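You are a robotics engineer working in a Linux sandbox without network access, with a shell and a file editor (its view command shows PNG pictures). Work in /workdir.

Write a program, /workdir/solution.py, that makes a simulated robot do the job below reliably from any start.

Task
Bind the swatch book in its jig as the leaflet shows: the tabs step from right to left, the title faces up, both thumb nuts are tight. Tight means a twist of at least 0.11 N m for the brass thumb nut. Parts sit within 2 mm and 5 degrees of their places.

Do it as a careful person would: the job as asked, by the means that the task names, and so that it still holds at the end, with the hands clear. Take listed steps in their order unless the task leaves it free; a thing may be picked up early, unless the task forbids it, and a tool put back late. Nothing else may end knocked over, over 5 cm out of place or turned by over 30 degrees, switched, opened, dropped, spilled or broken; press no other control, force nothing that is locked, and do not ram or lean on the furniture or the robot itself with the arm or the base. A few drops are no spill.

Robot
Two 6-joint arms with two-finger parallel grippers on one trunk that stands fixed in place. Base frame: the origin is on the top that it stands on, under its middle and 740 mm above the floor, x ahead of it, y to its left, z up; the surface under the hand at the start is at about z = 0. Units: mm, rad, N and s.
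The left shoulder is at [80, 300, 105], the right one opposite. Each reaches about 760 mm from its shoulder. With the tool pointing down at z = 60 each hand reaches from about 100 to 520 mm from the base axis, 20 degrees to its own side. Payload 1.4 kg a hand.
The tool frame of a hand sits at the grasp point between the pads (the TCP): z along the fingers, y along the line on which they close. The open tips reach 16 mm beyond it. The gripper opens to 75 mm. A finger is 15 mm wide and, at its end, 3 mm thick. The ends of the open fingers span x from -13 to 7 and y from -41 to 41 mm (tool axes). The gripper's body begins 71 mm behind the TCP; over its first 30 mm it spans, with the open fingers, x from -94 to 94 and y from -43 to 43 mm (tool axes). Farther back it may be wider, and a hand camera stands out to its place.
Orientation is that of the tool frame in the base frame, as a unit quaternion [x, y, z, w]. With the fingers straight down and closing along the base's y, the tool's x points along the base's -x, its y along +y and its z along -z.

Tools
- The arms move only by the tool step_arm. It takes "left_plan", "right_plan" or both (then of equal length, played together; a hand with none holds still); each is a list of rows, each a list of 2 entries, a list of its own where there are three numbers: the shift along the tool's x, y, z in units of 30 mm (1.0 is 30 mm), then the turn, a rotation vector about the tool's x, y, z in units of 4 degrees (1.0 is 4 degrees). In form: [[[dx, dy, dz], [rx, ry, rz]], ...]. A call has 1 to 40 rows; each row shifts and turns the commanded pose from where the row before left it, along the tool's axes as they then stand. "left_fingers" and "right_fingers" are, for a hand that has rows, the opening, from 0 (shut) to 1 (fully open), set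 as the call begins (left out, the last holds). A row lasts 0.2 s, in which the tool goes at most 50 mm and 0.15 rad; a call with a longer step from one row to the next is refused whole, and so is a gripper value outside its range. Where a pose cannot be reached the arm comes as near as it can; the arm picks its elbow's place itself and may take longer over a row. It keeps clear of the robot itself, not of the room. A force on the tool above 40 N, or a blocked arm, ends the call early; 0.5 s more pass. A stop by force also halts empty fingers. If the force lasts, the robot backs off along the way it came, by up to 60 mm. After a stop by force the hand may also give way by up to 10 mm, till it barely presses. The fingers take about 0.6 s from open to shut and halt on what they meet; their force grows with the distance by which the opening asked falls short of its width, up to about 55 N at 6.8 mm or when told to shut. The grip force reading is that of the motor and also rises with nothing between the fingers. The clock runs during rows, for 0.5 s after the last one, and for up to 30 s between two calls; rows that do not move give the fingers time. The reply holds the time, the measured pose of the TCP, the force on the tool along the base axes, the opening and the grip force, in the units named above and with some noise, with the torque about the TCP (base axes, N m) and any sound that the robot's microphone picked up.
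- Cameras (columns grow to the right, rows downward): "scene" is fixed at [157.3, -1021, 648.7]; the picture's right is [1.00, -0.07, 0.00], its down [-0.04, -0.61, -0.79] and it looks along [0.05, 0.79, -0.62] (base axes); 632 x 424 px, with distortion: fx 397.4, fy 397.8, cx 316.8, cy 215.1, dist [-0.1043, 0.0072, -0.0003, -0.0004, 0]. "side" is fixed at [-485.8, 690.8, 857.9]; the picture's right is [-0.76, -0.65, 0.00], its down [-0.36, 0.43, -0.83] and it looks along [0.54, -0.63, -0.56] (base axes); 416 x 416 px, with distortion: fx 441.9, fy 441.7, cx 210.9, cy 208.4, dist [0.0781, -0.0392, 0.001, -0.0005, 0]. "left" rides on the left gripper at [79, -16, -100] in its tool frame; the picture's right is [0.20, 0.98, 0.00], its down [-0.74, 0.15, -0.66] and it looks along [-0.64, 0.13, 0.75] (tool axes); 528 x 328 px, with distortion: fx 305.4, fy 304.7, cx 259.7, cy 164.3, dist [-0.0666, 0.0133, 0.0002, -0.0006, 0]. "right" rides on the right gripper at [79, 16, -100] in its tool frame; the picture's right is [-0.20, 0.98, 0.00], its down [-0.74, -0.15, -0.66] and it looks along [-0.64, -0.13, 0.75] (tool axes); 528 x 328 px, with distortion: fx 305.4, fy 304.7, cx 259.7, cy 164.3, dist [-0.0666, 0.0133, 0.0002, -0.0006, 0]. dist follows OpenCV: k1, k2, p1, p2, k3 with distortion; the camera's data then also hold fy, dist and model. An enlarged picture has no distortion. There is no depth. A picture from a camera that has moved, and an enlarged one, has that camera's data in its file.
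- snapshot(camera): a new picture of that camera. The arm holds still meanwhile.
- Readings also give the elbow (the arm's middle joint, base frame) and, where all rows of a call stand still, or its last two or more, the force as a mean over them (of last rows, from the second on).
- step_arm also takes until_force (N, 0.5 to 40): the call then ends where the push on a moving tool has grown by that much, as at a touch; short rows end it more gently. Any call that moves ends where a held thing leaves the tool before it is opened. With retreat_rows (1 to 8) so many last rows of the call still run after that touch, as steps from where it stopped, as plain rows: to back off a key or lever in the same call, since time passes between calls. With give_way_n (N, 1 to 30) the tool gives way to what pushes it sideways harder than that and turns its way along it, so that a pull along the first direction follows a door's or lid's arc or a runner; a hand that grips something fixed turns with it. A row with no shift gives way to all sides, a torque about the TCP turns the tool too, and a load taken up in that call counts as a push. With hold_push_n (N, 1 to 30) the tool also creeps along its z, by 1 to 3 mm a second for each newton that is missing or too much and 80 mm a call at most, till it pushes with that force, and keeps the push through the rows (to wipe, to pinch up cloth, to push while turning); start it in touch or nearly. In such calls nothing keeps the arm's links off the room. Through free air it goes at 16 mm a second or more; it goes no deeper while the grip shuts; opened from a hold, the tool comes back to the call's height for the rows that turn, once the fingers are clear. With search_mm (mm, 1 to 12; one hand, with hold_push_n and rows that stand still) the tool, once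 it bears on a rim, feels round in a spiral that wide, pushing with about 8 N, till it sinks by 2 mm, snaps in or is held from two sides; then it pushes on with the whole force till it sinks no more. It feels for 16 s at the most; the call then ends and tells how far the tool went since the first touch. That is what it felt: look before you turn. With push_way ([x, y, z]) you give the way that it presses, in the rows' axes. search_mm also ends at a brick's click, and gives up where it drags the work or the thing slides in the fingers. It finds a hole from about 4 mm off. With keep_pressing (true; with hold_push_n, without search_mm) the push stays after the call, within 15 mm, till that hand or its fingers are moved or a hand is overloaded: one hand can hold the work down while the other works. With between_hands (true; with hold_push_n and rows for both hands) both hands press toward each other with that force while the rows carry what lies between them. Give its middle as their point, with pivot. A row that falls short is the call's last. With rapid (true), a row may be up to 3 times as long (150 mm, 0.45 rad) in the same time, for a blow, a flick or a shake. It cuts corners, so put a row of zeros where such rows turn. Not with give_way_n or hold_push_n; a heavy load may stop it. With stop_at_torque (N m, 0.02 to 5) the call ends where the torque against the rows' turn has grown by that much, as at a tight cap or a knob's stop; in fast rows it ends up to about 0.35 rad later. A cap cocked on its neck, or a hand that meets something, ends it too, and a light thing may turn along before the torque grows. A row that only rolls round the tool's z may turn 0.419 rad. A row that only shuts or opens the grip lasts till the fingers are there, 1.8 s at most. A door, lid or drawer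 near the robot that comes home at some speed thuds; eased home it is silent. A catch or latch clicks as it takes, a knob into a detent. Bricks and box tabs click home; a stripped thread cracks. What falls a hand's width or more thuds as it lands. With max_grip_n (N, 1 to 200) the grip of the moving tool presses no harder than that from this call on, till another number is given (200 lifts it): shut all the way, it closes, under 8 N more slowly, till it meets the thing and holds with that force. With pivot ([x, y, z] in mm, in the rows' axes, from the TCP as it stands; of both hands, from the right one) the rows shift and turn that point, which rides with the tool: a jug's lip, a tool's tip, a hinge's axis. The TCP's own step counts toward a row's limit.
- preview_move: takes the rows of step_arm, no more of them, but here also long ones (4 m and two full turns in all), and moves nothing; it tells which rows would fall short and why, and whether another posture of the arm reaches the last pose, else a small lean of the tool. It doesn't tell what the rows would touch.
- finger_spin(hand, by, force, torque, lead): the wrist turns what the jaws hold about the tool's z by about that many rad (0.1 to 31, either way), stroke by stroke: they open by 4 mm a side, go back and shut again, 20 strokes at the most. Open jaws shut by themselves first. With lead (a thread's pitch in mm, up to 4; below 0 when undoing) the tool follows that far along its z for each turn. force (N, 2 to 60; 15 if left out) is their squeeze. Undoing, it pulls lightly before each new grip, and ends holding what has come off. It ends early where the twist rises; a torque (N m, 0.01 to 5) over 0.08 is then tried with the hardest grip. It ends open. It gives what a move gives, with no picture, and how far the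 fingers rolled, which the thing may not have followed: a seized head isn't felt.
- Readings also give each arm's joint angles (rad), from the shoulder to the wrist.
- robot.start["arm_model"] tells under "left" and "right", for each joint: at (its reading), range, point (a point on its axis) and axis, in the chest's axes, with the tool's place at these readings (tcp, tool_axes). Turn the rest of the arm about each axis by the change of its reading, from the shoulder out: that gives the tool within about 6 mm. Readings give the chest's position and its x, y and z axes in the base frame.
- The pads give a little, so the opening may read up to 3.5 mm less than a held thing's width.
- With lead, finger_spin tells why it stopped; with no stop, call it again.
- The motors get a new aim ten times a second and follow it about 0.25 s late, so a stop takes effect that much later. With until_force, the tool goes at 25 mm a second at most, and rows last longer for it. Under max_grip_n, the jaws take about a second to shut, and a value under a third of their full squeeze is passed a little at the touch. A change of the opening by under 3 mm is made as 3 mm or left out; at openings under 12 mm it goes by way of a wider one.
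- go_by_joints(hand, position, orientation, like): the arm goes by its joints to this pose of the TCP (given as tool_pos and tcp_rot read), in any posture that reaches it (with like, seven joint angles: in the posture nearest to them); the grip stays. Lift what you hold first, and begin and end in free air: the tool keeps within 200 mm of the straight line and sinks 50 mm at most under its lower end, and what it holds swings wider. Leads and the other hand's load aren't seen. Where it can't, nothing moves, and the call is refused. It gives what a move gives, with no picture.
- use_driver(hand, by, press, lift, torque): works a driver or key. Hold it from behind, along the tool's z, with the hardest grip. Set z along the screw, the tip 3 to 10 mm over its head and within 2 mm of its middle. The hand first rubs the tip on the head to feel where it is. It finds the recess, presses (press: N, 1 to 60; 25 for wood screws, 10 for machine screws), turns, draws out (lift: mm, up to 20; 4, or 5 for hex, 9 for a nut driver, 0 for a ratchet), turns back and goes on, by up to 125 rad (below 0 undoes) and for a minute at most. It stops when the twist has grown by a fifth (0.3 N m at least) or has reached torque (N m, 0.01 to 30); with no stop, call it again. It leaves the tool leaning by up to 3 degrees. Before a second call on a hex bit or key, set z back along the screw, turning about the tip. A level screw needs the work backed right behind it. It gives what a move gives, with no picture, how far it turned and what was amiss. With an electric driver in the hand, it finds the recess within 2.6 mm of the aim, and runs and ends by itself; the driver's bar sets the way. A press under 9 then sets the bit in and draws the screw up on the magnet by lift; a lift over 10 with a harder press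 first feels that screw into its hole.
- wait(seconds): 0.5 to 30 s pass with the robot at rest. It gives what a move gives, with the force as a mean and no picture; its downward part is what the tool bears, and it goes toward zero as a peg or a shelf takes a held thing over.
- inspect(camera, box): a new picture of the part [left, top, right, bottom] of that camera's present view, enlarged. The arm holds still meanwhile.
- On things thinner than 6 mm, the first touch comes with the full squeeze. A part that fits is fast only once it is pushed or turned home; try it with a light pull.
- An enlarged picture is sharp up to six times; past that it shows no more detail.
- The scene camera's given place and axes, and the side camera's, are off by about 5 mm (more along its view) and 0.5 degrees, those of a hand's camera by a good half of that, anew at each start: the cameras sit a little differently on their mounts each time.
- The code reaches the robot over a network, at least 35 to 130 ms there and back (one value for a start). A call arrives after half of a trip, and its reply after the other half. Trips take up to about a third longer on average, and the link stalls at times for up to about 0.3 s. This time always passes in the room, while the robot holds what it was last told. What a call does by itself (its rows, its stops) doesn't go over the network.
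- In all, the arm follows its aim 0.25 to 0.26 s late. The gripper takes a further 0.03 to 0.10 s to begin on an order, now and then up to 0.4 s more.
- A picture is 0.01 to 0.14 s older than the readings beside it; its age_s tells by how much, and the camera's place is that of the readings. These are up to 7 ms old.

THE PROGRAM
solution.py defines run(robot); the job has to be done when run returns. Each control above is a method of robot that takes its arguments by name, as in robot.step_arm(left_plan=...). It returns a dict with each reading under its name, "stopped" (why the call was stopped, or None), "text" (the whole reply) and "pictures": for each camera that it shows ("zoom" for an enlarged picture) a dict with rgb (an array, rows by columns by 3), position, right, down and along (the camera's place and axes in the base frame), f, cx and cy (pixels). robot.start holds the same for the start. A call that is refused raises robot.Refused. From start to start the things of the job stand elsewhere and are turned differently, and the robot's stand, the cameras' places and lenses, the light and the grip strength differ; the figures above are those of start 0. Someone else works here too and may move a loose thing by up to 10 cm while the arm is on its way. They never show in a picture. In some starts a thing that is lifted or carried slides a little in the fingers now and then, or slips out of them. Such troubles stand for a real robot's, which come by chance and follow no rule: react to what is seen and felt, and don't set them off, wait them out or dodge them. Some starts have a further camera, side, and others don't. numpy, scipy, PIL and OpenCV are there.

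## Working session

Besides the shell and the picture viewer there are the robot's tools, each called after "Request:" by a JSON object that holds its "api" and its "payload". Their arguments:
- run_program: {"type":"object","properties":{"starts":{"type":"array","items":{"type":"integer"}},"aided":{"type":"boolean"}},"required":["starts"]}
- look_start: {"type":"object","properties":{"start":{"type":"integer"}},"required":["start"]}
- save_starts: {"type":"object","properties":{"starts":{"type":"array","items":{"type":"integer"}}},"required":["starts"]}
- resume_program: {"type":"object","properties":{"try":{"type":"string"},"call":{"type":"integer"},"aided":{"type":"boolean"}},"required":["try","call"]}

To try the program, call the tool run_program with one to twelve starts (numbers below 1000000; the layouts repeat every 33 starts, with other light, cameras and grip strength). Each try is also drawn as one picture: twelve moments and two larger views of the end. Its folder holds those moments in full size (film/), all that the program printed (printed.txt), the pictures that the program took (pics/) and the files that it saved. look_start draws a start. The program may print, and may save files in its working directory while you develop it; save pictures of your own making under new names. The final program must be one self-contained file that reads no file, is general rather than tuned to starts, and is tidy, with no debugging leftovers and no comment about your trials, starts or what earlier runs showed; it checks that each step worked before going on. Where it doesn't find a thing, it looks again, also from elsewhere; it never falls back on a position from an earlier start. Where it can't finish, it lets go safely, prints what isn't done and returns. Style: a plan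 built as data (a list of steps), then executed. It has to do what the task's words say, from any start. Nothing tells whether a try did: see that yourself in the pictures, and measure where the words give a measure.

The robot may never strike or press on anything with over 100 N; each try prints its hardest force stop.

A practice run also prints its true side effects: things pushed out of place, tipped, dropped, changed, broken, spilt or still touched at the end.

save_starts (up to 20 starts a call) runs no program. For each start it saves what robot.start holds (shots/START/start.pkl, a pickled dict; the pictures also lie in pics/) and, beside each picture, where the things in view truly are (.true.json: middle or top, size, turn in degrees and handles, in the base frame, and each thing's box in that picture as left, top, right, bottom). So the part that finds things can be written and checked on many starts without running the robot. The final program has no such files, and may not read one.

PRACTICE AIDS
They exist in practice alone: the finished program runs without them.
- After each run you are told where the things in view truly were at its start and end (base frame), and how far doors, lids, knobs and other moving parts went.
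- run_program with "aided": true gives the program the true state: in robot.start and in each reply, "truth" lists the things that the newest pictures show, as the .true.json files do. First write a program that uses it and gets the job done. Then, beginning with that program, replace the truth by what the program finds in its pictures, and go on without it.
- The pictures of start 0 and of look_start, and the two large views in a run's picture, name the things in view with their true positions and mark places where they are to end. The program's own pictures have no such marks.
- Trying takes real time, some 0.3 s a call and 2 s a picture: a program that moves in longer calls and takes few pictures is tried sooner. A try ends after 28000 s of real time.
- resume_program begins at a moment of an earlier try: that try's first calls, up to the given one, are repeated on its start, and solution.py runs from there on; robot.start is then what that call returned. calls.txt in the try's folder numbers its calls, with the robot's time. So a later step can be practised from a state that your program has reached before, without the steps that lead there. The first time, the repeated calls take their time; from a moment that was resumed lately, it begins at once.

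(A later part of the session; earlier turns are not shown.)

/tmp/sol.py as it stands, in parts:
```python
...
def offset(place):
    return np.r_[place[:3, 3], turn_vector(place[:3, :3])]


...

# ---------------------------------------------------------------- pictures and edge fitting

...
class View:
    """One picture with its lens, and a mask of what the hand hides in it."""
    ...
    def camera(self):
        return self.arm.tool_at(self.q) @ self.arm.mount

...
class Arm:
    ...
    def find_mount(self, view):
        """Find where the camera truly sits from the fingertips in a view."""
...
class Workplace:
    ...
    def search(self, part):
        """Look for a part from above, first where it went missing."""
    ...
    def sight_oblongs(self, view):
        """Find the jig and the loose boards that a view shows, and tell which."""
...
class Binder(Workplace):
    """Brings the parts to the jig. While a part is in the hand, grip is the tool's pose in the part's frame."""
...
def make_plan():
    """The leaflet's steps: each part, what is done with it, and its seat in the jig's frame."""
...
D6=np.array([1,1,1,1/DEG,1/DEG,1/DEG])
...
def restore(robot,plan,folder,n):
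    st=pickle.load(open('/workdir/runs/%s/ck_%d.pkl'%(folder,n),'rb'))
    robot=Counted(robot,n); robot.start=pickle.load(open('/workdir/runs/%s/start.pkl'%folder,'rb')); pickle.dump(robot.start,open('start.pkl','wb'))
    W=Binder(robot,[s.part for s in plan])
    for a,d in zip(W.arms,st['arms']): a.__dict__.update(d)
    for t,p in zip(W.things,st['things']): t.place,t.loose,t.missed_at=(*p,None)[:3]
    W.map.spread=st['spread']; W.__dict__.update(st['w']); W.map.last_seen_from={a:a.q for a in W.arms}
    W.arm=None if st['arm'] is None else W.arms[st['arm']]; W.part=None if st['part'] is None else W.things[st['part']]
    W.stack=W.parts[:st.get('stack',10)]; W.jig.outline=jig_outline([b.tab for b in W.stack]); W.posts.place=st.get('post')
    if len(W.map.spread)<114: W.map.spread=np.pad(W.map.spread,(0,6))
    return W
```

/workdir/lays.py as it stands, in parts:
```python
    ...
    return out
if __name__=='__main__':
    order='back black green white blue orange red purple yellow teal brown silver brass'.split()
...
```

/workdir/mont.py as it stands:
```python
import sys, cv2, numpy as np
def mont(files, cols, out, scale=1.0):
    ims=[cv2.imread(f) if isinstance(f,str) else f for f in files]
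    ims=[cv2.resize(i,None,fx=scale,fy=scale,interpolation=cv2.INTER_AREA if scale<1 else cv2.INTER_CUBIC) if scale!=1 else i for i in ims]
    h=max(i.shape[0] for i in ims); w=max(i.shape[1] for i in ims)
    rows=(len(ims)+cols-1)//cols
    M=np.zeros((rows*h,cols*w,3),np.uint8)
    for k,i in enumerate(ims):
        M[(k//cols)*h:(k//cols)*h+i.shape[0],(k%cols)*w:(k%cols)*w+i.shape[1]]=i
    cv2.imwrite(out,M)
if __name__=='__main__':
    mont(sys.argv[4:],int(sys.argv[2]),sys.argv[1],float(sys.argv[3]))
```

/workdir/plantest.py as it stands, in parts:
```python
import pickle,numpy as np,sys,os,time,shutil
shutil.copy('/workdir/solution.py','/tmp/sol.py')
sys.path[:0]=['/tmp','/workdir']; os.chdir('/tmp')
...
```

```bash
cd /workdir && ls *.py && cat > svre.py <<'E'
import pickle,numpy as np,sys,os,time,shutil
shutil.copy('/workdir/solution.py','/tmp/sol.py')
sys.path[:0]=['/tmp','/workdir']; os.chdir('/tmp')
from sol import *
import copy
class R: pass
def load(folder,n=1):
    r=R(); r.start=pickle.load(open(f'/workdir/runs/{folder}/start.pkl','rb')); plan=make_plan(); W=Binder(r,[p.part for p in plan])
    for a in W.arms: a.find_mount(a.first_view)
    views=[]
    for side,q,im,hid in pickle.load(open(f'/workdir/runs/{folder}/sv{n}.pkl','rb')):
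        a=[a for a in W.arms if a.side==side][0]
        v=View(dict(r.start['pictures'][side],rgb=im),a); v.q=q; v.hidden=hid; views.append(v)
    return W,views
if __name__=='__main__':
  for f in sys.argv[1:]:
    W,views=load(f)
    old=W.sight
    def sight(view,thing,seen):
        p=view.camera@seen
        ok=old(view,thing,seen); print(views.index(view),thing.name,offset(p)*D6,ok,None if thing.place is None else offset(thing.place)[:3]); return ok
    W.sight=sight
    for k,v in enumerate(views): W.sight_oblongs(v); cv2.imwrite(f'/workdir/v/sv{k}.png',v.image[...,::-1])
E
python3 svre.py 034_start37
```

```text
a4.py
a5.py
b1.py
base.py
e1.py
e2.py
e3.py
e4.py
e5.py
ed.py
f1.py
f2.py
g1.py
g2.py
g3.py
g4.py
g5.py
h1.py
h2.py
h3.py
h4.py
h5.py
h6.py
h7.py
h8.py
h9.py
lay.py
lays.py
mont.py
plantest.py
s1.py
solution.py
t1.py
t2.py
t3.py
vis.py
2 black board [ 235.4  -515.9     6.77    4.37   -1.5   179.78] True [ 249.24 -514.88   11.63]
2 green board [ 254.   -429.04   15.86    2.45   -3.14  177.05] True [ 257.71 -439.47   11.8 ]
3 orange board [ 435.62 -544.49    6.25    0.24   -0.18   -5.3 ] True [ 439.51 -546.23   12.  ]
3 blue board [ 444.58 -459.18   11.68   -0.29    0.25   -2.8 ] True [ 444.72 -458.67   11.98]
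3 green board [ 264.65 -445.92   16.2     0.48   -3.96  175.95] True [ 267.02 -442.95   11.91]
4 jig [ 279.7  -223.37   -0.94    0.23   -0.57  -90.9 ] True [ 278.91 -223.02   -0.01]
4 blue board [1055.3  -229.51   -8.61   11.71   -0.71  -94.7 ] True [1056.41 -230.2    -6.15]
5 jig [ 280.1  -221.32    0.33   -0.56   -1.1   -90.65] True [ 277.48 -221.91   -0.  ]
6 jig [ 279.8  -223.24   -1.47    0.24   -0.84  -90.88] True [ 278.11 -221.19   -0.  ]
6 teal board [360.39  22.34   8.07  -2.03  -0.05 -23.85] True [359.31  22.99  11.93]
7 front cover [386.39  95.34   6.98  -7.17   1.2  -27.42] True [388.47  96.12  11.93]
7 red board [152.56  14.68  12.84  -0.71  -0.1  -26.72] True [152.46  14.93  12.  ]
7 teal board [353.18  18.39  10.07  -3.43  -0.2  -23.97] True [358.01  22.82  11.94]
8 teal board [358.81  23.54  11.68  -3.33   0.8  -23.3 ] True [358.72  23.05  11.95]
8 red board [157.54  19.71  10.4   -0.43  -0.13 -26.53] True [158.96  19.48  11.99]
12 yellow board [201.38 165.04   8.74   1.65   0.99 156.77] True [204.58 165.81  11.97]
13 jig [ 245.05 -232.28    6.04   -2.38   -0.79  -91.74] True [ 272.84 -218.51    0.01]
13 front cover [386.64 102.56   6.87  -4.87  -2.43 -26.63] True [384.8  101.78  12.03]
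13 teal board [349.91  22.33  10.35   0.55  -0.65 -23.08] True [351.83  21.62  11.97]
13 yellow board [222.86 174.37  13.31   0.85  -0.01 157.63] True [217.06 176.03  12.01]
13 purple board [182.53  96.93  13.73  -0.96  -0.18 156.22] True [182.36  97.04  12.08]
13 green board [ 260.46 -440.6     9.35   -0.93   -5.9   176.23] True [ 260.68 -439.31   11.95]
13 black board [ 253.47 -528.13    9.94   -0.41   -6.32  177.88] True [ 253.34 -535.15   11.53]
14 red board [152.76  13.82  11.63   1.39  -1.88 -25.64] True [144.82  17.37  11.98]
14 teal board [344.76  23.44  10.11  -0.46  -0.11 -22.88] True [345.73  23.88  11.97]
14 front cover [383.69 104.78   2.08  -6.17  -3.3  -27.16] True [380.56 102.06  12.  ]
15 red board [144.98  19.69   8.59   3.99  -0.   -26.66] True [145.25  17.36  11.99]
15 teal board [345.5   23.81  10.48   2.06  -1.51 -22.52] True [345.87  23.51  11.97]
15 front cover [382.16 103.01   3.65   1.34  -5.74 -25.91] True [380.72 101.92  11.99]
15 purple board [180.47  96.    11.14   0.79  -5.49 155.59] True [180.98  95.95  12.05][ WARN:0@1.070] global loadsave.cpp:1063 imwrite_ Unsupported depth image for selected encoder is fallbacked to CV_8U.
```

```bash
cd /workdir && python3 mont.py v/m.png 3 1 v/sv1.png v/sv2.png v/sv3.png v/sv4.png v/sv13.png v/sv12.png 2>&1 | tail -1
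```

```text
(no output)
```

View /workdir/v/m.png

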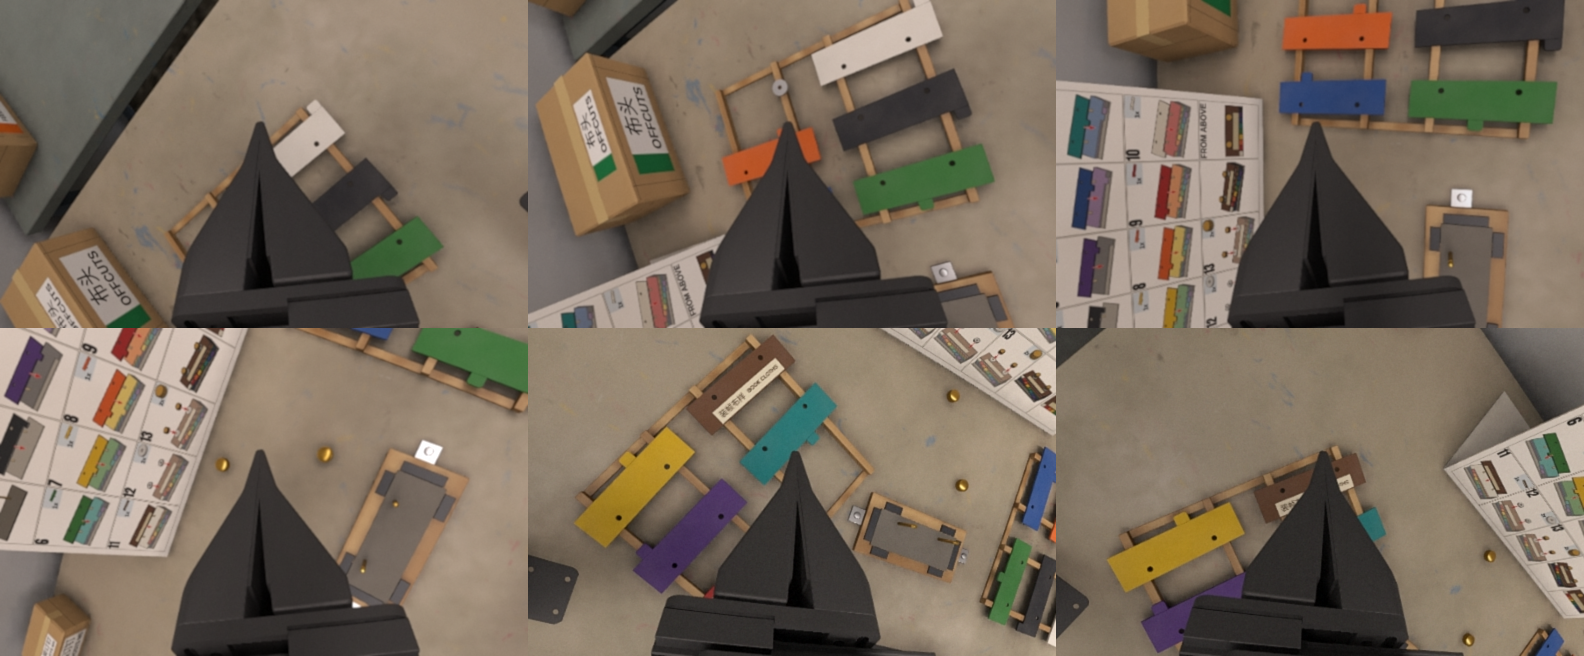

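```bash
cd /workdir && grep -n -A14 "route purple" runs/034_start62/log.txt | head -18 | cut -c1-220; echo; grep -E "TROUBLE|TEXT|route|SURVEY" runs/034_start53/log.txt | cut -c1-300 | uniq | head -60
```

```text
59:10 route purple board [ 271.68  184.26   12.01    0.02   -0.06 -164.2 ] right x13 yaw0 tilt24 roll0 None t 181.9
60-10        crept [ 0.28 -0.3   0.09]
61-10   track purple board [-1.17  4.18  4.22 -0.33 -0.37  0.06] 1.00 114 s10 sd [2.85 2.68 2.93] [0.26 0.07 0.22] True
62-11        crept [ 0.23 -0.38  0.39]
63-11   track purple board [ 0.5  -0.27  0.61 -0.27 -0.07 -0.01] 0.95 127 s1 sd [1.2  1.19 1.39] [0.15 0.05 0.11] True
64-12   track purple board [ 0.22 -0.01 -0.23 -0.08 -0.04 -0.01] 0.98 124 s1 sd [0.62 0.6  0.73] [0.16 0.05 0.12] True
65-13        crept [ 0.34 -0.33  0.24]
66-13   track purple board [-0.09  0.09  0.05 -0.08  0.01 -0.02] 0.95 118 s0 sd [0.61 0.58 0.71] [0.18 0.05 0.13] True
67-14      sink 7.89 [-0.93 -0.94  5.29] 0 [4.5, 10.9, 1.2]
68-14      sink 2.11 [-0.63  0.39  3.77] 1.66 [0.2, 0.6, 2.0]
69-14      sink 1.27 [-0.26  0.03  3.64] 4.03 [-0.6, -2.5, -0.2]
70-14      sink 1.14 [-1.7   0.84  3.58] 6.46 [0.5, -2.8, 1.4]
71-14      sink 1.08 [-1.24  2.02  3.62] 9.01 [1.7, 1.5, 2.9]
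72-14   down [-0.48  2.28 -2.65] [1.7, 1.5, 2.9] [272.06 182.72  12.01]
73-14   gap 0.0
--
77:14 route purple board [ 272.06  182.72   12.01   -0.02   -0.   -163.92] right x25 yaw0 tilt16 roll0 None t 213.6
78-14 TROUBLE purple board 1 the right arm cannot reach that far

0 SURVEY [('jig', [359, -175, 0, -45]), ('black ', [559, -473, 12, -129]), ('purple', [184, 20, 12, -139]), ('blue b', [609, -272, 12, 50]), ('teal b', [320, 140, 12, 42]), ('green ', [491, -412, 12, -131]), ('yellow', [127, 85, 12, -137]), ('orange', [676, -330, 12, 47]), ('red bo', [242, -45, 12, 
0 route black board [ 558.73 -472.98   11.89   -0.23    0.35 -128.62] right x13 yaw180 tilt-16 roll0 None t 120.2
3 TROUBLE black board 0 the black board is not clear to see
3 route black board [ 555.78 -469.84   11.96   -0.08    0.17 -128.82] right x-13 yaw180 tilt-16 roll0 None t 149.1
14 route purple board [ 183.66   20.3    11.99    0.03   -0.02 -138.39] right x13 yaw0 tilt-0 roll0 None t 198.4
26 route blue board [ 610.05 -269.99   11.93    0.05   -0.     50.46] right x-13 yaw180 tilt24 roll0 None t 268.4
28 TROUBLE blue board 0 the blue board is not clear to see
28 route blue board [ 607.23 -269.81   11.98   -0.      0.04   49.5 ] right x-13 yaw180 tilt24 roll0 None t 281.0
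61 route teal board [320.01 141.83  11.96  -0.02  -0.01  42.59] right x-25 yaw180 tilt8 roll0 None t 437.2
75 route green board [ 492.43 -408.72   11.82   -0.22    0.35 -130.51] right x-25 yaw180 tilt-0 roll0 None t 514.9
91 route yellow board [ 126.43   86.76   11.94   -0.01   -0.03 -136.43] right x13 yaw0 tilt-0 roll0 None t 591.0
102 route orange board [ 674.95 -324.55   11.99    0.06    0.02   47.47] right x-60 yaw180 tilt43 roll0 [ 328. -396.  -75.] t 655.5
105 TROUBLE orange board 0 the orange board is not clear to see
105 route orange board [ 674.79 -323.47   11.99   -0.02    0.06   46.88] right x-60 yaw180 tilt43 roll0 [ 328. -396.  -75.] t 669.1
109 route orange board [ 328.55 -396.95    0.      0.      0.    -75.  ] right x13 yaw180 tilt-0 roll0 None t 709.9
145 TROUBLE orange board 1 the orange board does not go on the posts
145 route orange board [ 296.37 -347.89    0.      0.      0.     59.91] right x13 yaw180 tilt-0 roll0 None t 876.3
167 TROUBLE orange board 2 the posts are not clear to see
167 route orange board [ 296.69 -347.91    0.01   -0.     -0.01   60.89] right x13 yaw180 tilt-0 roll-0 None t 956.2
178 TROUBLE orange board 3 the posts are not clear to see
178 route orange board [ 300.48 -381.38    0.      0.      0.     74.95] right x13 yaw180 tilt-0 roll0 None t 1052.3
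197 TROUBLE orange board 4 the posts are not clear to see
197 route orange board [ 298.54 -379.86    0.02   -0.02   -0.01   75.79] right x13 yaw180 tilt-1 roll-0 None t 1128.4
208 TROUBLE orange board 5 the posts are not clear to see
208 route orange board [ 299.57 -381.42    0.      0.      0.     75.06] right x13 yaw180 tilt-0 roll0 None t 1222.5
222 TROUBLE orange board 6 the posts are not clear to see
222 route orange board [ 302.97 -381.91    0.01   -0.01   -0.01   75.02] right x13 yaw180 tilt-1 roll-0 None t 1286.6
227 TROUBLE orange board 7 the posts are not clear to see
```

```bash
cd /workdir && L=runs/034_start53/log.txt; awk '$1<=3 || ($1>=26 && $1<=28) || ($1>=102&&$1<=105)' $L | grep -v -E "sink|crept|round|SURVEY" | cut -c1-200; awk '$1>=109 && $1<=168' $L | grep -v -E "sink|crept" | cut -c1-190 | head -120
```

```text
0 mount True [ 0.61 -2.3  -1.84  0.01  0.04 -0.01]
0 mount True [-0.96  0.35  3.65 -0.01 -0.02 -0.25]
0 CK black board call 0 t 0.0
0 route black board [ 558.73 -472.98   11.89   -0.23    0.35 -128.62] right x13 yaw180 tilt-16 roll0 None t 120.2
0   track black board [-2.13  0.39  8.47  0.23  0.1  -0.32] 0.39 37 s4 sd [8.02 5.33 5.18] [0.17 0.14 0.66] False
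1   track black board [  4.97 -15.31  -3.87  -1.02  -0.58  -0.38] 0.94 93 s14 sd [8.02 5.33 5.18] [0.11 0.09 0.34] True
2   track black board [ 2.28 -0.59 -3.63 -0.54 -0.46  0.24] 0.61 65 s10 sd [1.63 1.85 1.75] [0.22 0.06 0.31] False
3 TROUBLE black board 0 the black board is not clear to see
3 CK trouble call 53 t 145.3
3 CK black board call 54 t 149.1
3 route black board [ 555.78 -469.84   11.96   -0.08    0.17 -128.82] right x-13 yaw180 tilt-16 roll0 None t 149.1
3   track black board [-4.85 -0.51 -3.37  0.41  0.21  0.34] 0.96 119 s11 sd [2.17 1.94 2.03] [0.13 0.06 0.3 ] True
26   seated [-1.33 -0.27  0.26 -0.2  -0.02 -0.2 ]
26 CK blue board call 122 t 268.4
26 route blue board [ 610.05 -269.99   11.93    0.05   -0.     50.46] right x-13 yaw180 tilt24 roll0 None t 268.4
26   track blue board [-6.57  6.17  4.47 -0.14  0.62 -1.31] 0.98 98 s24 sd [3.63 3.12 3.14] [0.29 0.05 0.25] True
27   track blue board [-1.22  2.83 -0.69  0.14  0.14  0.66] 0.54 73 s18 sd [1.44 1.49 1.69] [0.27 0.06 0.2 ] False
28 TROUBLE blue board 0 the blue board is not clear to see
28 CK trouble call 127 t 277.4
28 CK blue board call 128 t 281.0
28 route blue board [ 607.23 -269.81   11.98   -0.      0.04   49.5 ] right x-13 yaw180 tilt24 roll0 None t 281.0
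28   track blue board [ 7.4   2.78 -4.11  0.16  0.26  0.76] 0.98 116 s26 sd [1.97 1.99 2.  ] [0.29 0.06 0.23] True
102   seated [ 1.27 -0.5  -0.22 -0.02 -0.57  0.11]
102 CK orange board call 339 t 655.5
102 route orange board [ 674.95 -324.55   11.99    0.06    0.02   47.47] right x-60 yaw180 tilt43 roll0 [ 328. -396.  -75.] t 655.5
102   track orange board [-8.35  2.49  2.22 -0.02 -0.17 -0.87] 0.51 69 s16 sd [3.35 2.89 3.38] [0.54 0.08 0.22] False
103   track orange board [ 0.36  3.84 -7.1   0.12  1.26 -0.58] 0.97 132 s19 sd [3.35 2.89 3.38] [0.4  0.06 0.15] True
104   track orange board [ 2.15  3.38 -0.37  0.03  0.22  0.35] 0.49 66 s12 sd [1.26 1.27 1.58] [0.6  0.07 0.15] False
105 TROUBLE orange board 0 the orange board is not clear to see
105 CK trouble call 344 t 665.8
105 CK orange board call 345 t 669.1
105 route orange board [ 674.79 -323.47   11.99   -0.02    0.06   46.88] right x-60 yaw180 tilt43 roll0 [ 328. -396.  -75.] t 669.1
105   track orange board [ 3.38  1.92 -1.34 -0.08  0.14  0.33] 0.99 135 s6 sd [1.86 1.86 1.96] [0.38 0.07 0.16] True
109   set [-13.29   0.27  -8.93] [-1.5, 6.9, 12.3]
109 route orange board [ 328.55 -396.95    0.      0.      0.    -75.  ] right x13 yaw180 tilt-0 roll0 None t 709.9
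109   track orange board [-0.77  2.86  1.42  0.14  0.06  3.13] 1.00 86 s3 sd [4.94 4.84 1.8 ] [0.16 0.07 0.32] True
110   track orange board [-1.22 -0.57  0.31 -0.05  0.    0.24] 1.00 100 s5 sd [0.84 0.79 0.7 ] [0.1  0.05 0.2 ] True
111   track orange board [-0.25 -0.05  0.02 -0.   -0.01  0.05] 1.00 102 s1 sd [0.46 0.43 0.4 ] [0.1  0.05 0.17] True
112   down [ 0.74 -0.63 -2.08] [-1.6, -0.2, 5.8] [ 330.01 -395.3     0.01]
112   gap 43.0
112   hold [-0.51  0.07 -0.01  0.    0.05 -0.16] 0.90 75 43.0
112   track jig [ 7.29 -0.36  0.15  0.06 -0.17  1.34] 0.45 42 s22 sd [2.61 2.62 1.61] [0.25 0.49 0.7 ] False
113   hold [-0.05 -0.01  0.08  0.03  0.01 -0.01] 0.90 75 43.0
113   track jig [ 3.13  2.45 -0.36  0.47  0.5  -0.87] 0.59 51 s3 sd [5.24 5.52 4.43] [0.23 0.43 0.76] False
114   track posts [ 6.94 -1.7  -3.54 -0.27 -0.19 -0.35] 0.97 31 s2 sd [5.63 5.89 4.44] [1.31 2.07 2.69] True
115   track posts [0. 0. 0. 0. 0. 0.] 0.00 0 s0 sd [1.4  2.16 2.71] [1.4  2.16 2.71] False
116   track posts [-1.58  2.54  1.77  0.08  0.04  0.22] 0.47 15 s2 sd [2.02 2.57 3.17] [0.81 0.9  1.52] False
117   track posts [-5.17  1.19 -0.61 -0.55  0.32  1.07] 0.94 30 s9 sd [2.02 2.57 3.17] [0.73 0.89 1.38] True
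118   settle [ 0.91  0.2   0.67 -0.04] 56.49
118   settle [-0.42  0.95 -0.04  1.34] 55.09
118   settle [-0.68  0.67 -0.91  0.44] 54.85
118   settle [-0.28 -0.37 -0.43 -0.53] 54.83
118   hold [ 0.02 -0.08 -0.05  0.14  0.15  0.02] 0.99 82 43.0
118   track jig [-0.62  0.46 -1.76  0.01  0.41  0.46] 0.42 16 s2 sd [2.23 2.28 1.54] [0.36 0.22 0.63] False
119   seen [-0.56 -0.59 -0.61 -0.65] 54.9
119   settle [ 0.08 -0.7   0.05 -0.73] 55.05
119   hold [-0.    0.01  0.19  0.21  0.13  0.02] 0.93 77 43.0
119   track jig [ 1.26 -0.23  0.33  0.01 -0.15  0.13] 0.23 8 s0 sd [2.23 2.28 1.54] [0.43 0.24 0.75] False
120   seen [ 0.   -0.88 -0.01 -0.89] 55.22
120   settle [ 1.38 -0.34  1.33 -0.39] 55.01
120   settle [-0.54 -0.71 -0.53 -0.7 ] 54.93
120   hold [-0.02 -0.03 -0.14 -0.33  0.1   0.12] 0.95 79 43.0
120   track jig [ 0.59  0.27 -1.59 -0.    0.16  0.3 ] 0.39 14 s1 sd [2.23 2.29 1.54] [0.41 0.17 0.59] False
121   seen [-0.91 -0.67 -0.7  -0.46] 54.86
121   settle [-0.12  0.44  0.1   0.66] 54.83
121   hold [ 0.04  0.02  0.07 -0.01  0.19  0.01] 0.95 79 43.0
121   track jig [ 0.12  0.15 -2.21 -0.01  0.43  0.34] 0.36 12 s3 sd [2.24 2.29 1.55] [0.46 0.18 0.59] False
122   seen [-0.07  0.12  0.16  0.35] 55.03
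122   hold [-0.04 -0.    0.07  0.04  0.12 -0.  ] 0.94 78 43.0
122   on posts [-0.12  0.44  0.08  0.64] 54.76 0.23 [2.4, -1.6, 8.1]
122   hold [-0.06 -0.    0.11 -0.01  0.05  0.17] 0.90 75 43.0
122   track jig [-0.51  4.13  1.56  0.66  0.13 -1.31] 0.57 48 s9 sd [2.62 2.66 1.9 ] [0.2  0.33 0.53] False
123   hold [-0.01 -0.    0.02 -0.03  0.02  0.01] 0.89 74 43.0
123   track jig [ 3.57 -2.36 -2.64 -0.33  1.07 -0.2 ] 0.58 49 s4 sd [5.26 5.55 4.56] [0.32 0.5  0.88] False
124   track posts [ 2.9  -0.08 -2.07 -0.18  0.01 -0.16] 0.97 31 s1 sd [5.61 5.88 4.57] [1.28 2.12 2.62] True
125   track posts [0. 0. 0. 0. 0. 0.] 0.00 0 s0 sd [1.36 2.19 2.65] [1.36 2.19 2.65] False
126   track posts [-2.78  2.2   1.08 -0.03  0.14  0.66] 0.84 27 s3 sd [2.04 2.61 3.1 ] [0.87 1.03 1.44] True
127   settle [0.71 0.71 0.78 0.78] 55.63
127   settle [0.22 0.62 0.08 0.47] 56.06
127   hold [ 0.03  0.02 -0.02  0.1   0.08 -0.1 ] 0.95 79 43.0
127   track jig [-0.75 -0.15  0.24  0.1  -0.27  0.38] 0.43 15 s1 sd [2.3  2.35 1.56] [0.37 0.18 0.57] False
128   seen [ 0.07  0.52 -0.1   0.34] 56.26
128   hold [-0.05  0.    0.07  0.09  0.1   0.01] 0.96 80 43.0
128   on posts [-0.11  0.78 -0.29  0.59] 55.97 0.44 [3.2, -0.8, 8.4]
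128   hold [ 0.06 -0.02 -0.14 -0.29 -0.15  0.13] 0.89 75 43.0
128   track jig [-1.48  1.95  1.6   0.3  -0.02 -1.71] 0.57 46 s6 sd [2.72 2.76 1.99] [0.26 0.41 0.72] False
129   hold [-0.04  0.02  0.09  0.1   0.07 -0.03] 0.90 75 43.0
129   track jig [ 1.57 -1.74 -2.1  -0.08 -0.2  -0.72] 0.57 49 s1 sd [5.32 5.59 4.61] [0.37 0.58 1.01] False
130   track posts [ 2.75 -3.08 -3.86 -0.42  0.02 -0.06] 1.00 32 s1 sd [5.66 5.92 4.62] [1.34 2.25 2.67] True
131   track posts [0. 0. 0. 0. 0. 0.] 0.00 0 s0 sd [1.45 2.34 2.7 ] [1.45 2.34 2.7 ] False
132   track posts [ 1.78  0.37  0.96  0.39 -0.09 -0.47] 0.38 12 s1 sd [2.12 2.76 3.17] [1.04 1.17 1.78] False
133   track posts [-2.05  4.28  3.34  0.1   0.08  0.26] 0.94 30 s4 sd [2.12 2.76 3.17] [0.95 1.13 1.48] True
134   settle [0.68 0.31 0.42 0.05] 56.84
134   hold [ 0.01  0.02  0.16  0.25  0.19 -0.14] 0.98 81 43.0
134   track jig [-0.54 -0.09  0.57  0.03 -0.34 -0.7 ] 0.51 18 s1 sd [2.36 2.4  1.58] [0.43 0.2  0.59] False
135   seen [0.87 0.54 0.55 0.22] 57.23
135   settle [-0.11 -0.68 -0.04 -0.61] 56.5
135   hold [-0.01  0.01 -0.05 -0.12 -0.05  0.05] 0.98 81 43.0
135   track jig [ 0.25  0.08  0.65  0.06 -0.41 -0.62] 0.40 14 s1 sd [2.36 2.4  1.59] [0.54 0.27 0.71] False
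136   seen [-0.04 -0.49  0.1  -0.34] 56.67
136   hold [ 0.02 -0.03 -0.04  0.04  0.02 -0.  ] 0.98 81 43.0
136   on posts [ 0.56 -0.9   0.72 -0.74] 56.29 0.2 [2.7, -0.6, 8.5]
136   hold [-0.04 -0.02 -0.01 -0.08 -0.01  0.09] 0.86 71 43.0
136   track jig [-1.06 -2.24 -0.22 -0.57  1.15 -0.99] 0.60 53 s3 sd [2.79 2.84 2.05] [0.27 0.42 0.76] False
137   hold [ 0.02 -0.   -0.02 -0.01 -0.04  0.02] 0.86 71 43.0
137   track jig [ 0.13 -1.68 -2.71  0.44 -0.29 -0.76] 0.58 53 s2 sd [5.36 5.64 4.65] [0.31 0.51 0.93] False
138   track posts [ 1.35 -3.47 -4.58 -0.46  0.04  0.04] 1.00 32 s1 sd [5.7  5.96 4.66] [1.33 2.19 2.61] True
139   track posts [-0.    0.18  0.38  0.08 -0.14 -0.09] 1.00 9 s0 sd [1.46 2.28 2.63] [1.45 1.25 1.81] False
140   track posts [ 3.65 -0.19  1.02  0.5  -0.18 -1.  ] 0.41 13 s4 sd [2.14 2.72 3.11] [1.1  1.23 1.83] False
141   track posts [-0.83  4.49  4.01  0.64  0.1   0.04] 0.97 31 s3 sd [2.14 2.72 3.11] [1.03 1.2  1.53] True
142   settle [ 0.54 -0.23  0.26 -0.52] 57.08
142   hold [ 0.04  0.03  0.06  0.11  0.18 -0.17] 0.95 79 43.0
142   track jig [ 0.61  0.61  0.72 -0.03  0.23  0.08] 0.41 15 s1 sd [2.36 2.41 1.61] [0.37 0.17 0.73] False
143   seen [ 0.68 -0.37  0.23 -0.83] 57.35
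143   settle [0.45 0.   0.59 0.14] 57.23
143   hold [-0.06  0.03  0.15  0.2   0.03  0.05] 0.99 82 43.0
143   track jig [ 1.45  0.69  4.38  0.03 -1.25 -1.16] 0.58 19 s10 sd [2.37 2.43 1.62] [0.38 0.14 0.48] False
144   seen [0.43 0.02 0.62 0.21] 57.42
144   settle [ 1.48 -0.34  1.59 -0.23] 57.1
144   settle [0.61 0.18 0.69 0.26] 57.11
144   hold [ 0.04  0.01 -0.02 -0.05  0.07  0.01] 0.99 82 43.0
144   track jig [ 0.19  0.97  1.05  0.03  0.39 -0.98] 0.51 18 s2 sd [2.37 2.43 1.62] [0.42 0.14 0.56] False
145   seen [ 0.6  -0.17  0.66 -0.1 ] 57.32
145   hold [ 0.01 -0.01  0.01 -0.01  0.02 -0.  ] 0.98 81 43.0
145   on posts [-0.12  0.63 -0.09  0.66] 57.04 0.26 [3.6, -1.5, 13.0]
145 TROUBLE orange board 1 the orange board does not go on the posts
145 CK trouble call 445 t 861.0
145   set [-0.45 -0.37 -7.14] [0.3, 1.8, 10.7]
145 CK orange board call 451 t 876.3
145 route orange board [ 296.37 -347.89    0.      0.      0.     59.91] right x13 yaw180 tilt-0 roll0 None t 876.3
145   track orange board [ 1.25 -1.37  6.66 -1.02 -0.21  0.24] 0.98 95 s8 sd [5.12 6.21 2.87] [0.14 0.06 0.33] True
146   track orange board [-0.42  0.63  0.12  0.07 -0.13  0.01] 0.99 101 s2 sd [0.78 0.9  0.71] [0.1  0.05 0.21] True
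147   track orange board [ 0.11  0.02  0.13  0.05 -0.02 -0.  ] 1.00 105 s0 sd [0.43 0.47 0.4 ] [0.1  0.05 0.18] True
148   down [-0.19 -0.03 -2.07] [2.3, -0.2, 5.8] [ 295.38 -347.32    0.01]
148   gap 43.0
148   hold [ 0.21 -0.05 -0.15  0.14 -0.4   0.17] 0.92 76 43.0
148   track jig [-2.49 -1.73 -2.51 -0.06  0.19 -2.77] 0.52 48 s14 sd [3.26 3.08 2.19] [0.17 0.28 0.5 ] False
149   hold [-0.01  0.    0.01  0.01  0.01  0.01] 0.93 77 43.0
149   track jig [-2.92 -1.6  -0.92  0.34  0.93 -2.71] 0.57 52 s10 sd [5.62 5.74 4.7 ] [0.18 0.36 0.67] False
150   track posts [ 1.27 -4.71 -7.15 -0.76  0.13  0.1 ] 0.97 31 s3 sd [5.95 6.06 4.71] [1.15 2.16 2.84] True
151   track posts [-0.24 -0.77  0.04 -0.03 -0.05 -0.93] 0.85 11 s1 sd [1.29 2.24 2.84] [1.18 0.95 1.35] False
152   track posts [-0.42  2.31  1.49  0.07 -0.02 -0.07] 0.97 31 s2 sd [2.08 2.71 3.28] [0.79 1.03 1.45] True
153   settle [-0.7  -0.02 -0.74 -0.06] 56.57
153   hold [-0.02  0.04  0.07  0.08  0.09 -0.12] 0.98 81 43.0
153   track jig [-0.13  0.85  4.33  0.19 -0.52 -1.86] 0.66 21 s13 sd [2.29 2.36 1.59] [2.19 0.11 0.4 ] False
154   seen [-0.67  0.17 -0.8   0.04] 56.75
154   settle [0.43 0.41 0.29 0.28] 56.67
154   hold [-0.06  0.01  0.22  0.17  0.2  -0.  ] 0.98 81 43.0
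154   track jig [-0.2   0.91  4.11  0.14 -0.31 -1.81] 0.72 23 s11 sd [2.3  2.36 1.59] [0.49 0.11 0.41] True
155   seen [ 0.65 -0.89  2.09  0.64] 53.07
155   settle [-0.55  0.15 -0.51  0.19] 53.22
155   hold [ 0.04 -0.06 -0.24 -0.18 -0.1   0.04] 0.93 77 43.0
155   track jig [-0.18  0.1   0.39 -0.09  0.08 -0.08] 0.69 25 s1 sd [0.74 0.6  0.63] [0.35 0.1  0.33] False
```

```bash
cd /workdir && R=runs/034_start53; ls $R/d09[3-9]* $R/d10[0-2]*; python3 mont.py v/m.png 3 0.7 $R/d094* $R/d095* $R/d101* $R/d112_jig* $R/d113_jig* $R/d114* $R/d116* $R/d117* $R/d118_jig* $R/d123_jig* $R/d149_jig* $R/d222*
```

```text
runs/034_start53/d093_yellowboard.jpg
runs/034_start53/d094_jig.jpg
runs/034_start53/d095_posts.jpg
runs/034_start53/d096_posts.jpg
runs/034_start53/d097_posts.jpg
runs/034_start53/d098_jig.jpg
runs/034_start53/d099_jig.jpg
runs/034_start53/d100_jig.jpg
runs/034_start53/d101_yellowboard.jpg
runs/034_start53/d102_orangeboard.jpg
```

View /workdir/v/m.png

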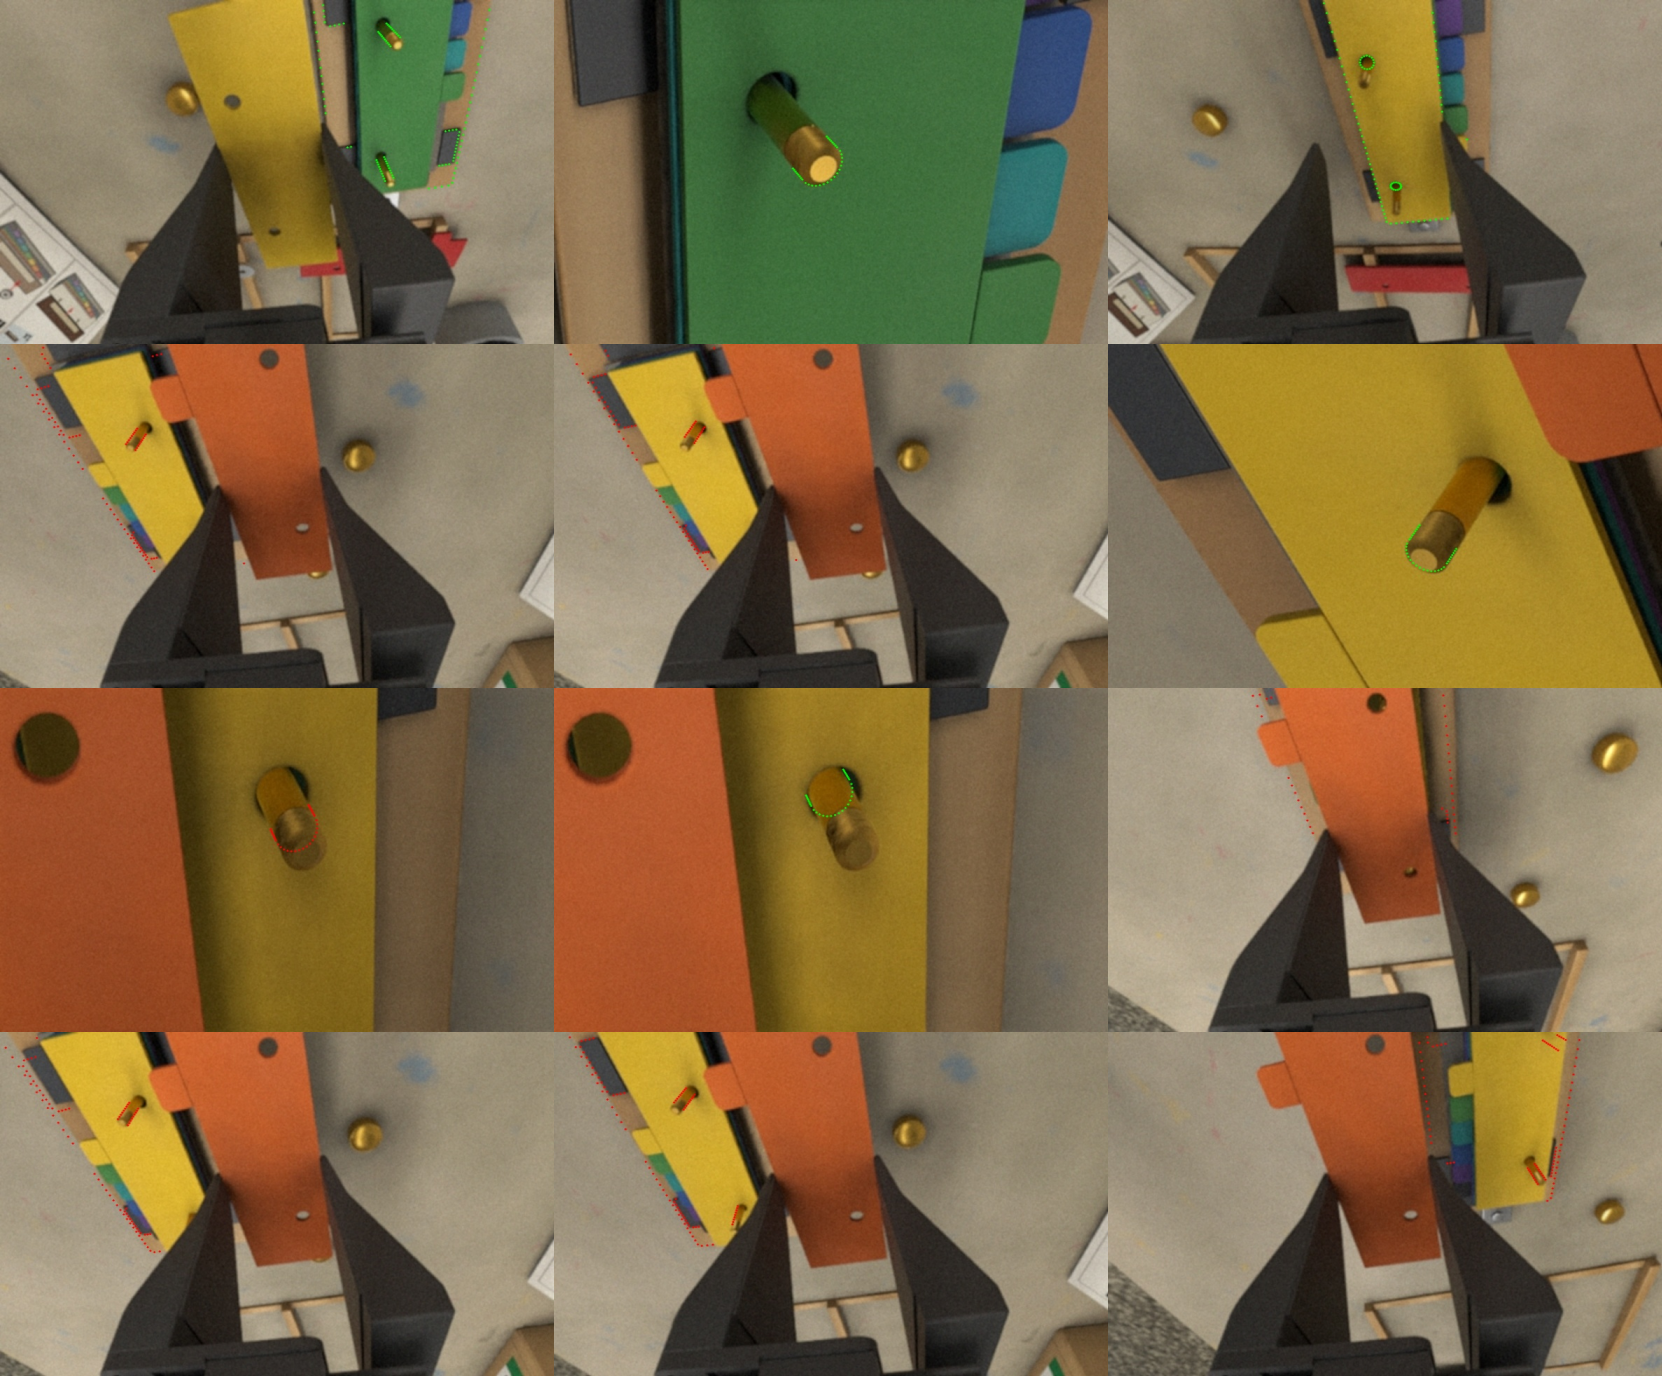

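```bash
cd /workdir && df -h . | tail -1; du -sh runs; ls runs/034_start53/pics | sed -n '100,106p'; cat > thr.py <<'E'
import sys,re,glob
for f in sorted(glob.glob(f'runs/{sys.argv[1]}_start*/log.txt')):
    print(f.split('/')[1]); cur=[];name=''; good=0
    for l in open(f):
        n=l.split()[0]
        if ' route ' in l: m=re.search(r'route (\w+ \w).*\] (\w)\w+ (x\S+ yaw\S+ tilt\S+)',l); name=' '.join(m.groups()); cur=[]
        m=re.search(r'track (jig|posts|back cover|\w+ board|front cover) \[(.*?)\] (\S+) (\d+) s(\d+).* (True|False)',l)
        if m and (m[1] in('jig','posts') or not name.startswith(m[1].split()[0])):
            c=[float(x) for x in m[2].split()]
            cur.append((n if not cur else '')+f"{m[1][0]}{'' if m[6]=='True' else '!'}{m[3][1:] if m[3][0]=='0' else '1'}"+(f"({(c[0]**2+c[1]**2+c[2]**2)**.5:.0f})" if m[6]=='True' else ''))
        m=re.search(r'on posts \[(.*?)\] (\S+) (\S+)',l)
        if m:
            ok=float(m[2])<(50 if ' n ' in name else 48.5) and float(m[3])<3
            if not ok or len(sys.argv)>2: print('  ',name,' '.join(cur),'=>',re.sub(' +',' ',m[1]),m[2],m[3],'OK' if ok else 'FAIL')
            good+=ok; cur=[]
    print('   good',good)
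E
python3 thr.py 034
```

```text
/dev/vda        252G  3.2G   78G   4% /
1.6G	runs
155_right.png
156_scene.json
156_scene.png
159_right.json
159_right.png
161_right.json
161_right.png
034_start33
   first n r x0 yaw0 tilt-0 156f.93(3) p1(1) f.97(1) f.97(1) f.96(0) => 0.36 0.43 54.32 1.41 FAIL
   first n r x0 yaw0 tilt-0 162f.87(2) p1(0) f.96(1) => -0.11 -0.57 52.73 0.12 FAIL
   first n r x0 yaw0 tilt-0 165f.94(1) p1(0) f.96(1) f.96(0) => 4.15 1.14 50.57 1.22 FAIL
   good 16
034_start35
   black b r x-25 yaw0 tilt-0 3j!.66 j.73(2) p!.22 p!.00 p!.00 j!.68 => 3.52 1.59 4.03 1.63 59.29 2.09 FAIL
   good 0
034_start37
   good 2
034_start42
   good 1
034_start44
   orange b r x13 yaw180 tilt-8 72j!.47 j!.51 p1(5) p!.00 p!.66 p.88(5) j!.50 j!.14 j!.45 j!.46 => -0.22 -0.09 -0.01 -0.08 55.65 0.3 FAIL
   orange b r x13 yaw180 tilt-8 82j!.60 j!.59 p1(5) p!.00 p.91(4) j!.40 j!.37 j!.41 j!.34 => -0.08 -1.35 0.31 -0.53 51.52 8.13 FAIL
   orange b r x13 yaw180 tilt-8 91j.73(6) p.88(2) p.91(0) p.97(5) => -9.89 -0.92 -1.49 -0.29 53.08 0.91 FAIL
   orange b r x13 yaw180 tilt-8 95j.79(2) p.94(2) p.94(1) p.94(3) => -12.09 0.9 -2.86 1.66 52.06 1.72 FAIL
   front c l x-13 yaw180 tilt8 136j.77(6) p1(2) p.94(2) p1(1) j.78(1) j.77(1) => 0.27 0.14 0.25 0.14 52.57 0.63 FAIL
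   good 14
034_start45
   black b r x-13 yaw0 tilt-0 5j.89(6) p1(1) p1(1) p1(1) j!.65 j!.65 j!.68 => -0.8 1.54 -0.7 1.54 51.44 0.54 FAIL
   good 14
034_start49
   good 2
034_start53
   blue b r x-13 yaw180 tilt24 32j.75(6) p1(3) p!.86 p1(4) j!.49 => 0.59 0.6 0.54 0.55 52.75 0.11 FAIL
   blue b r x-13 yaw180 tilt24 38j.74(3) p1(3) p!.78 p1(3) j!.59 j!.60 j!.69 =>  0.01 1.15 -0.04 1.11 51.2 0.31 FAIL
   blue b r x-13 yaw180 tilt24 46j.76(2) p1(2) p.84(1) p1(2) j!.63 j!.64 =>  0.18 -0.72 0.12 -0.78 51.9 0.2 FAIL
   orange b r x13 yaw180 tilt-0 112j!.45 j!.59 p.97(8) p!.00 p!.47 p.94(5) j!.42 j!.23 j!.39 j!.36 => -0.12 0.44 0.08 0.64 54.76 0.23 FAIL
   orange b r x13 yaw180 tilt-0 122j!.57 j!.58 p.97(4) p!.00 p.84(4) j!.43 => -0.11 0.78 -0.29 0.59 55.97 0.44 FAIL
   orange b r x13 yaw180 tilt-0 128j!.57 j!.57 p1(6) p!.00 p!.38 p.94(6) j!.51 j!.40 =>  0.56 -0.9 0.72 -0.74 56.29 0.2 FAIL
   orange b r x13 yaw180 tilt-0 136j!.60 j!.58 p1(6) p!1 p!.41 p.97(6) j!.41 j!.58 j!.51 => -0.12 0.63 -0.09 0.66 57.04 0.26 FAIL
   orange b r x13 yaw180 tilt-0 148j!.52 j!.57 p.97(9) p!.85 p.97(3) j!.66 j.72(4) j!.69 => -0.57 -0.08 -0.48 0.01 53.06 0.44 FAIL
   orange b r x13 yaw180 tilt-0 156j!.47 j.71(14) p!.31 p!.06 p!.41 j!.43 => -0.22 -0.34 -0.17 -0.29 53.8 0.41 FAIL
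   orange b r x13 yaw180 tilt-0 167j!.52 j.64(6) p!.28 p!.38 p!.41 => -0.44 0.69 -0.61 0.52 56.57 0.28 FAIL
   orange b r x13 yaw180 tilt-0 181j.70(5) p!.34 p!.41 p!.44 j!.47 j!.53 =>  0.44 -0.43 0.48 -0.39 56.25 0.33 FAIL
   orange b r x13 yaw180 tilt-0 187j.72(2) p!.35 p!.03 p!.41 j!.43 => -0.18 -0.38 -0.2 -0.4  56.22 0.27 FAIL
   orange b r x13 yaw180 tilt-1 197j!.68 j.66(6) p!.22 p!.44 p!.41 j!.51 => -3.24 -1.46 -3.27 -1.48 54.95 0.75 FAIL
   orange b r x13 yaw180 tilt-0 212j.90(11) p!.00 p!.03 p!.44 j!.51 =>  0.1 0.41 -0.3 -0.01 55.1 0.23 FAIL
   good 6
034_start54
   good 14
034_start60
   good 6
034_start62
   good 1
034_start64
   good 3
```

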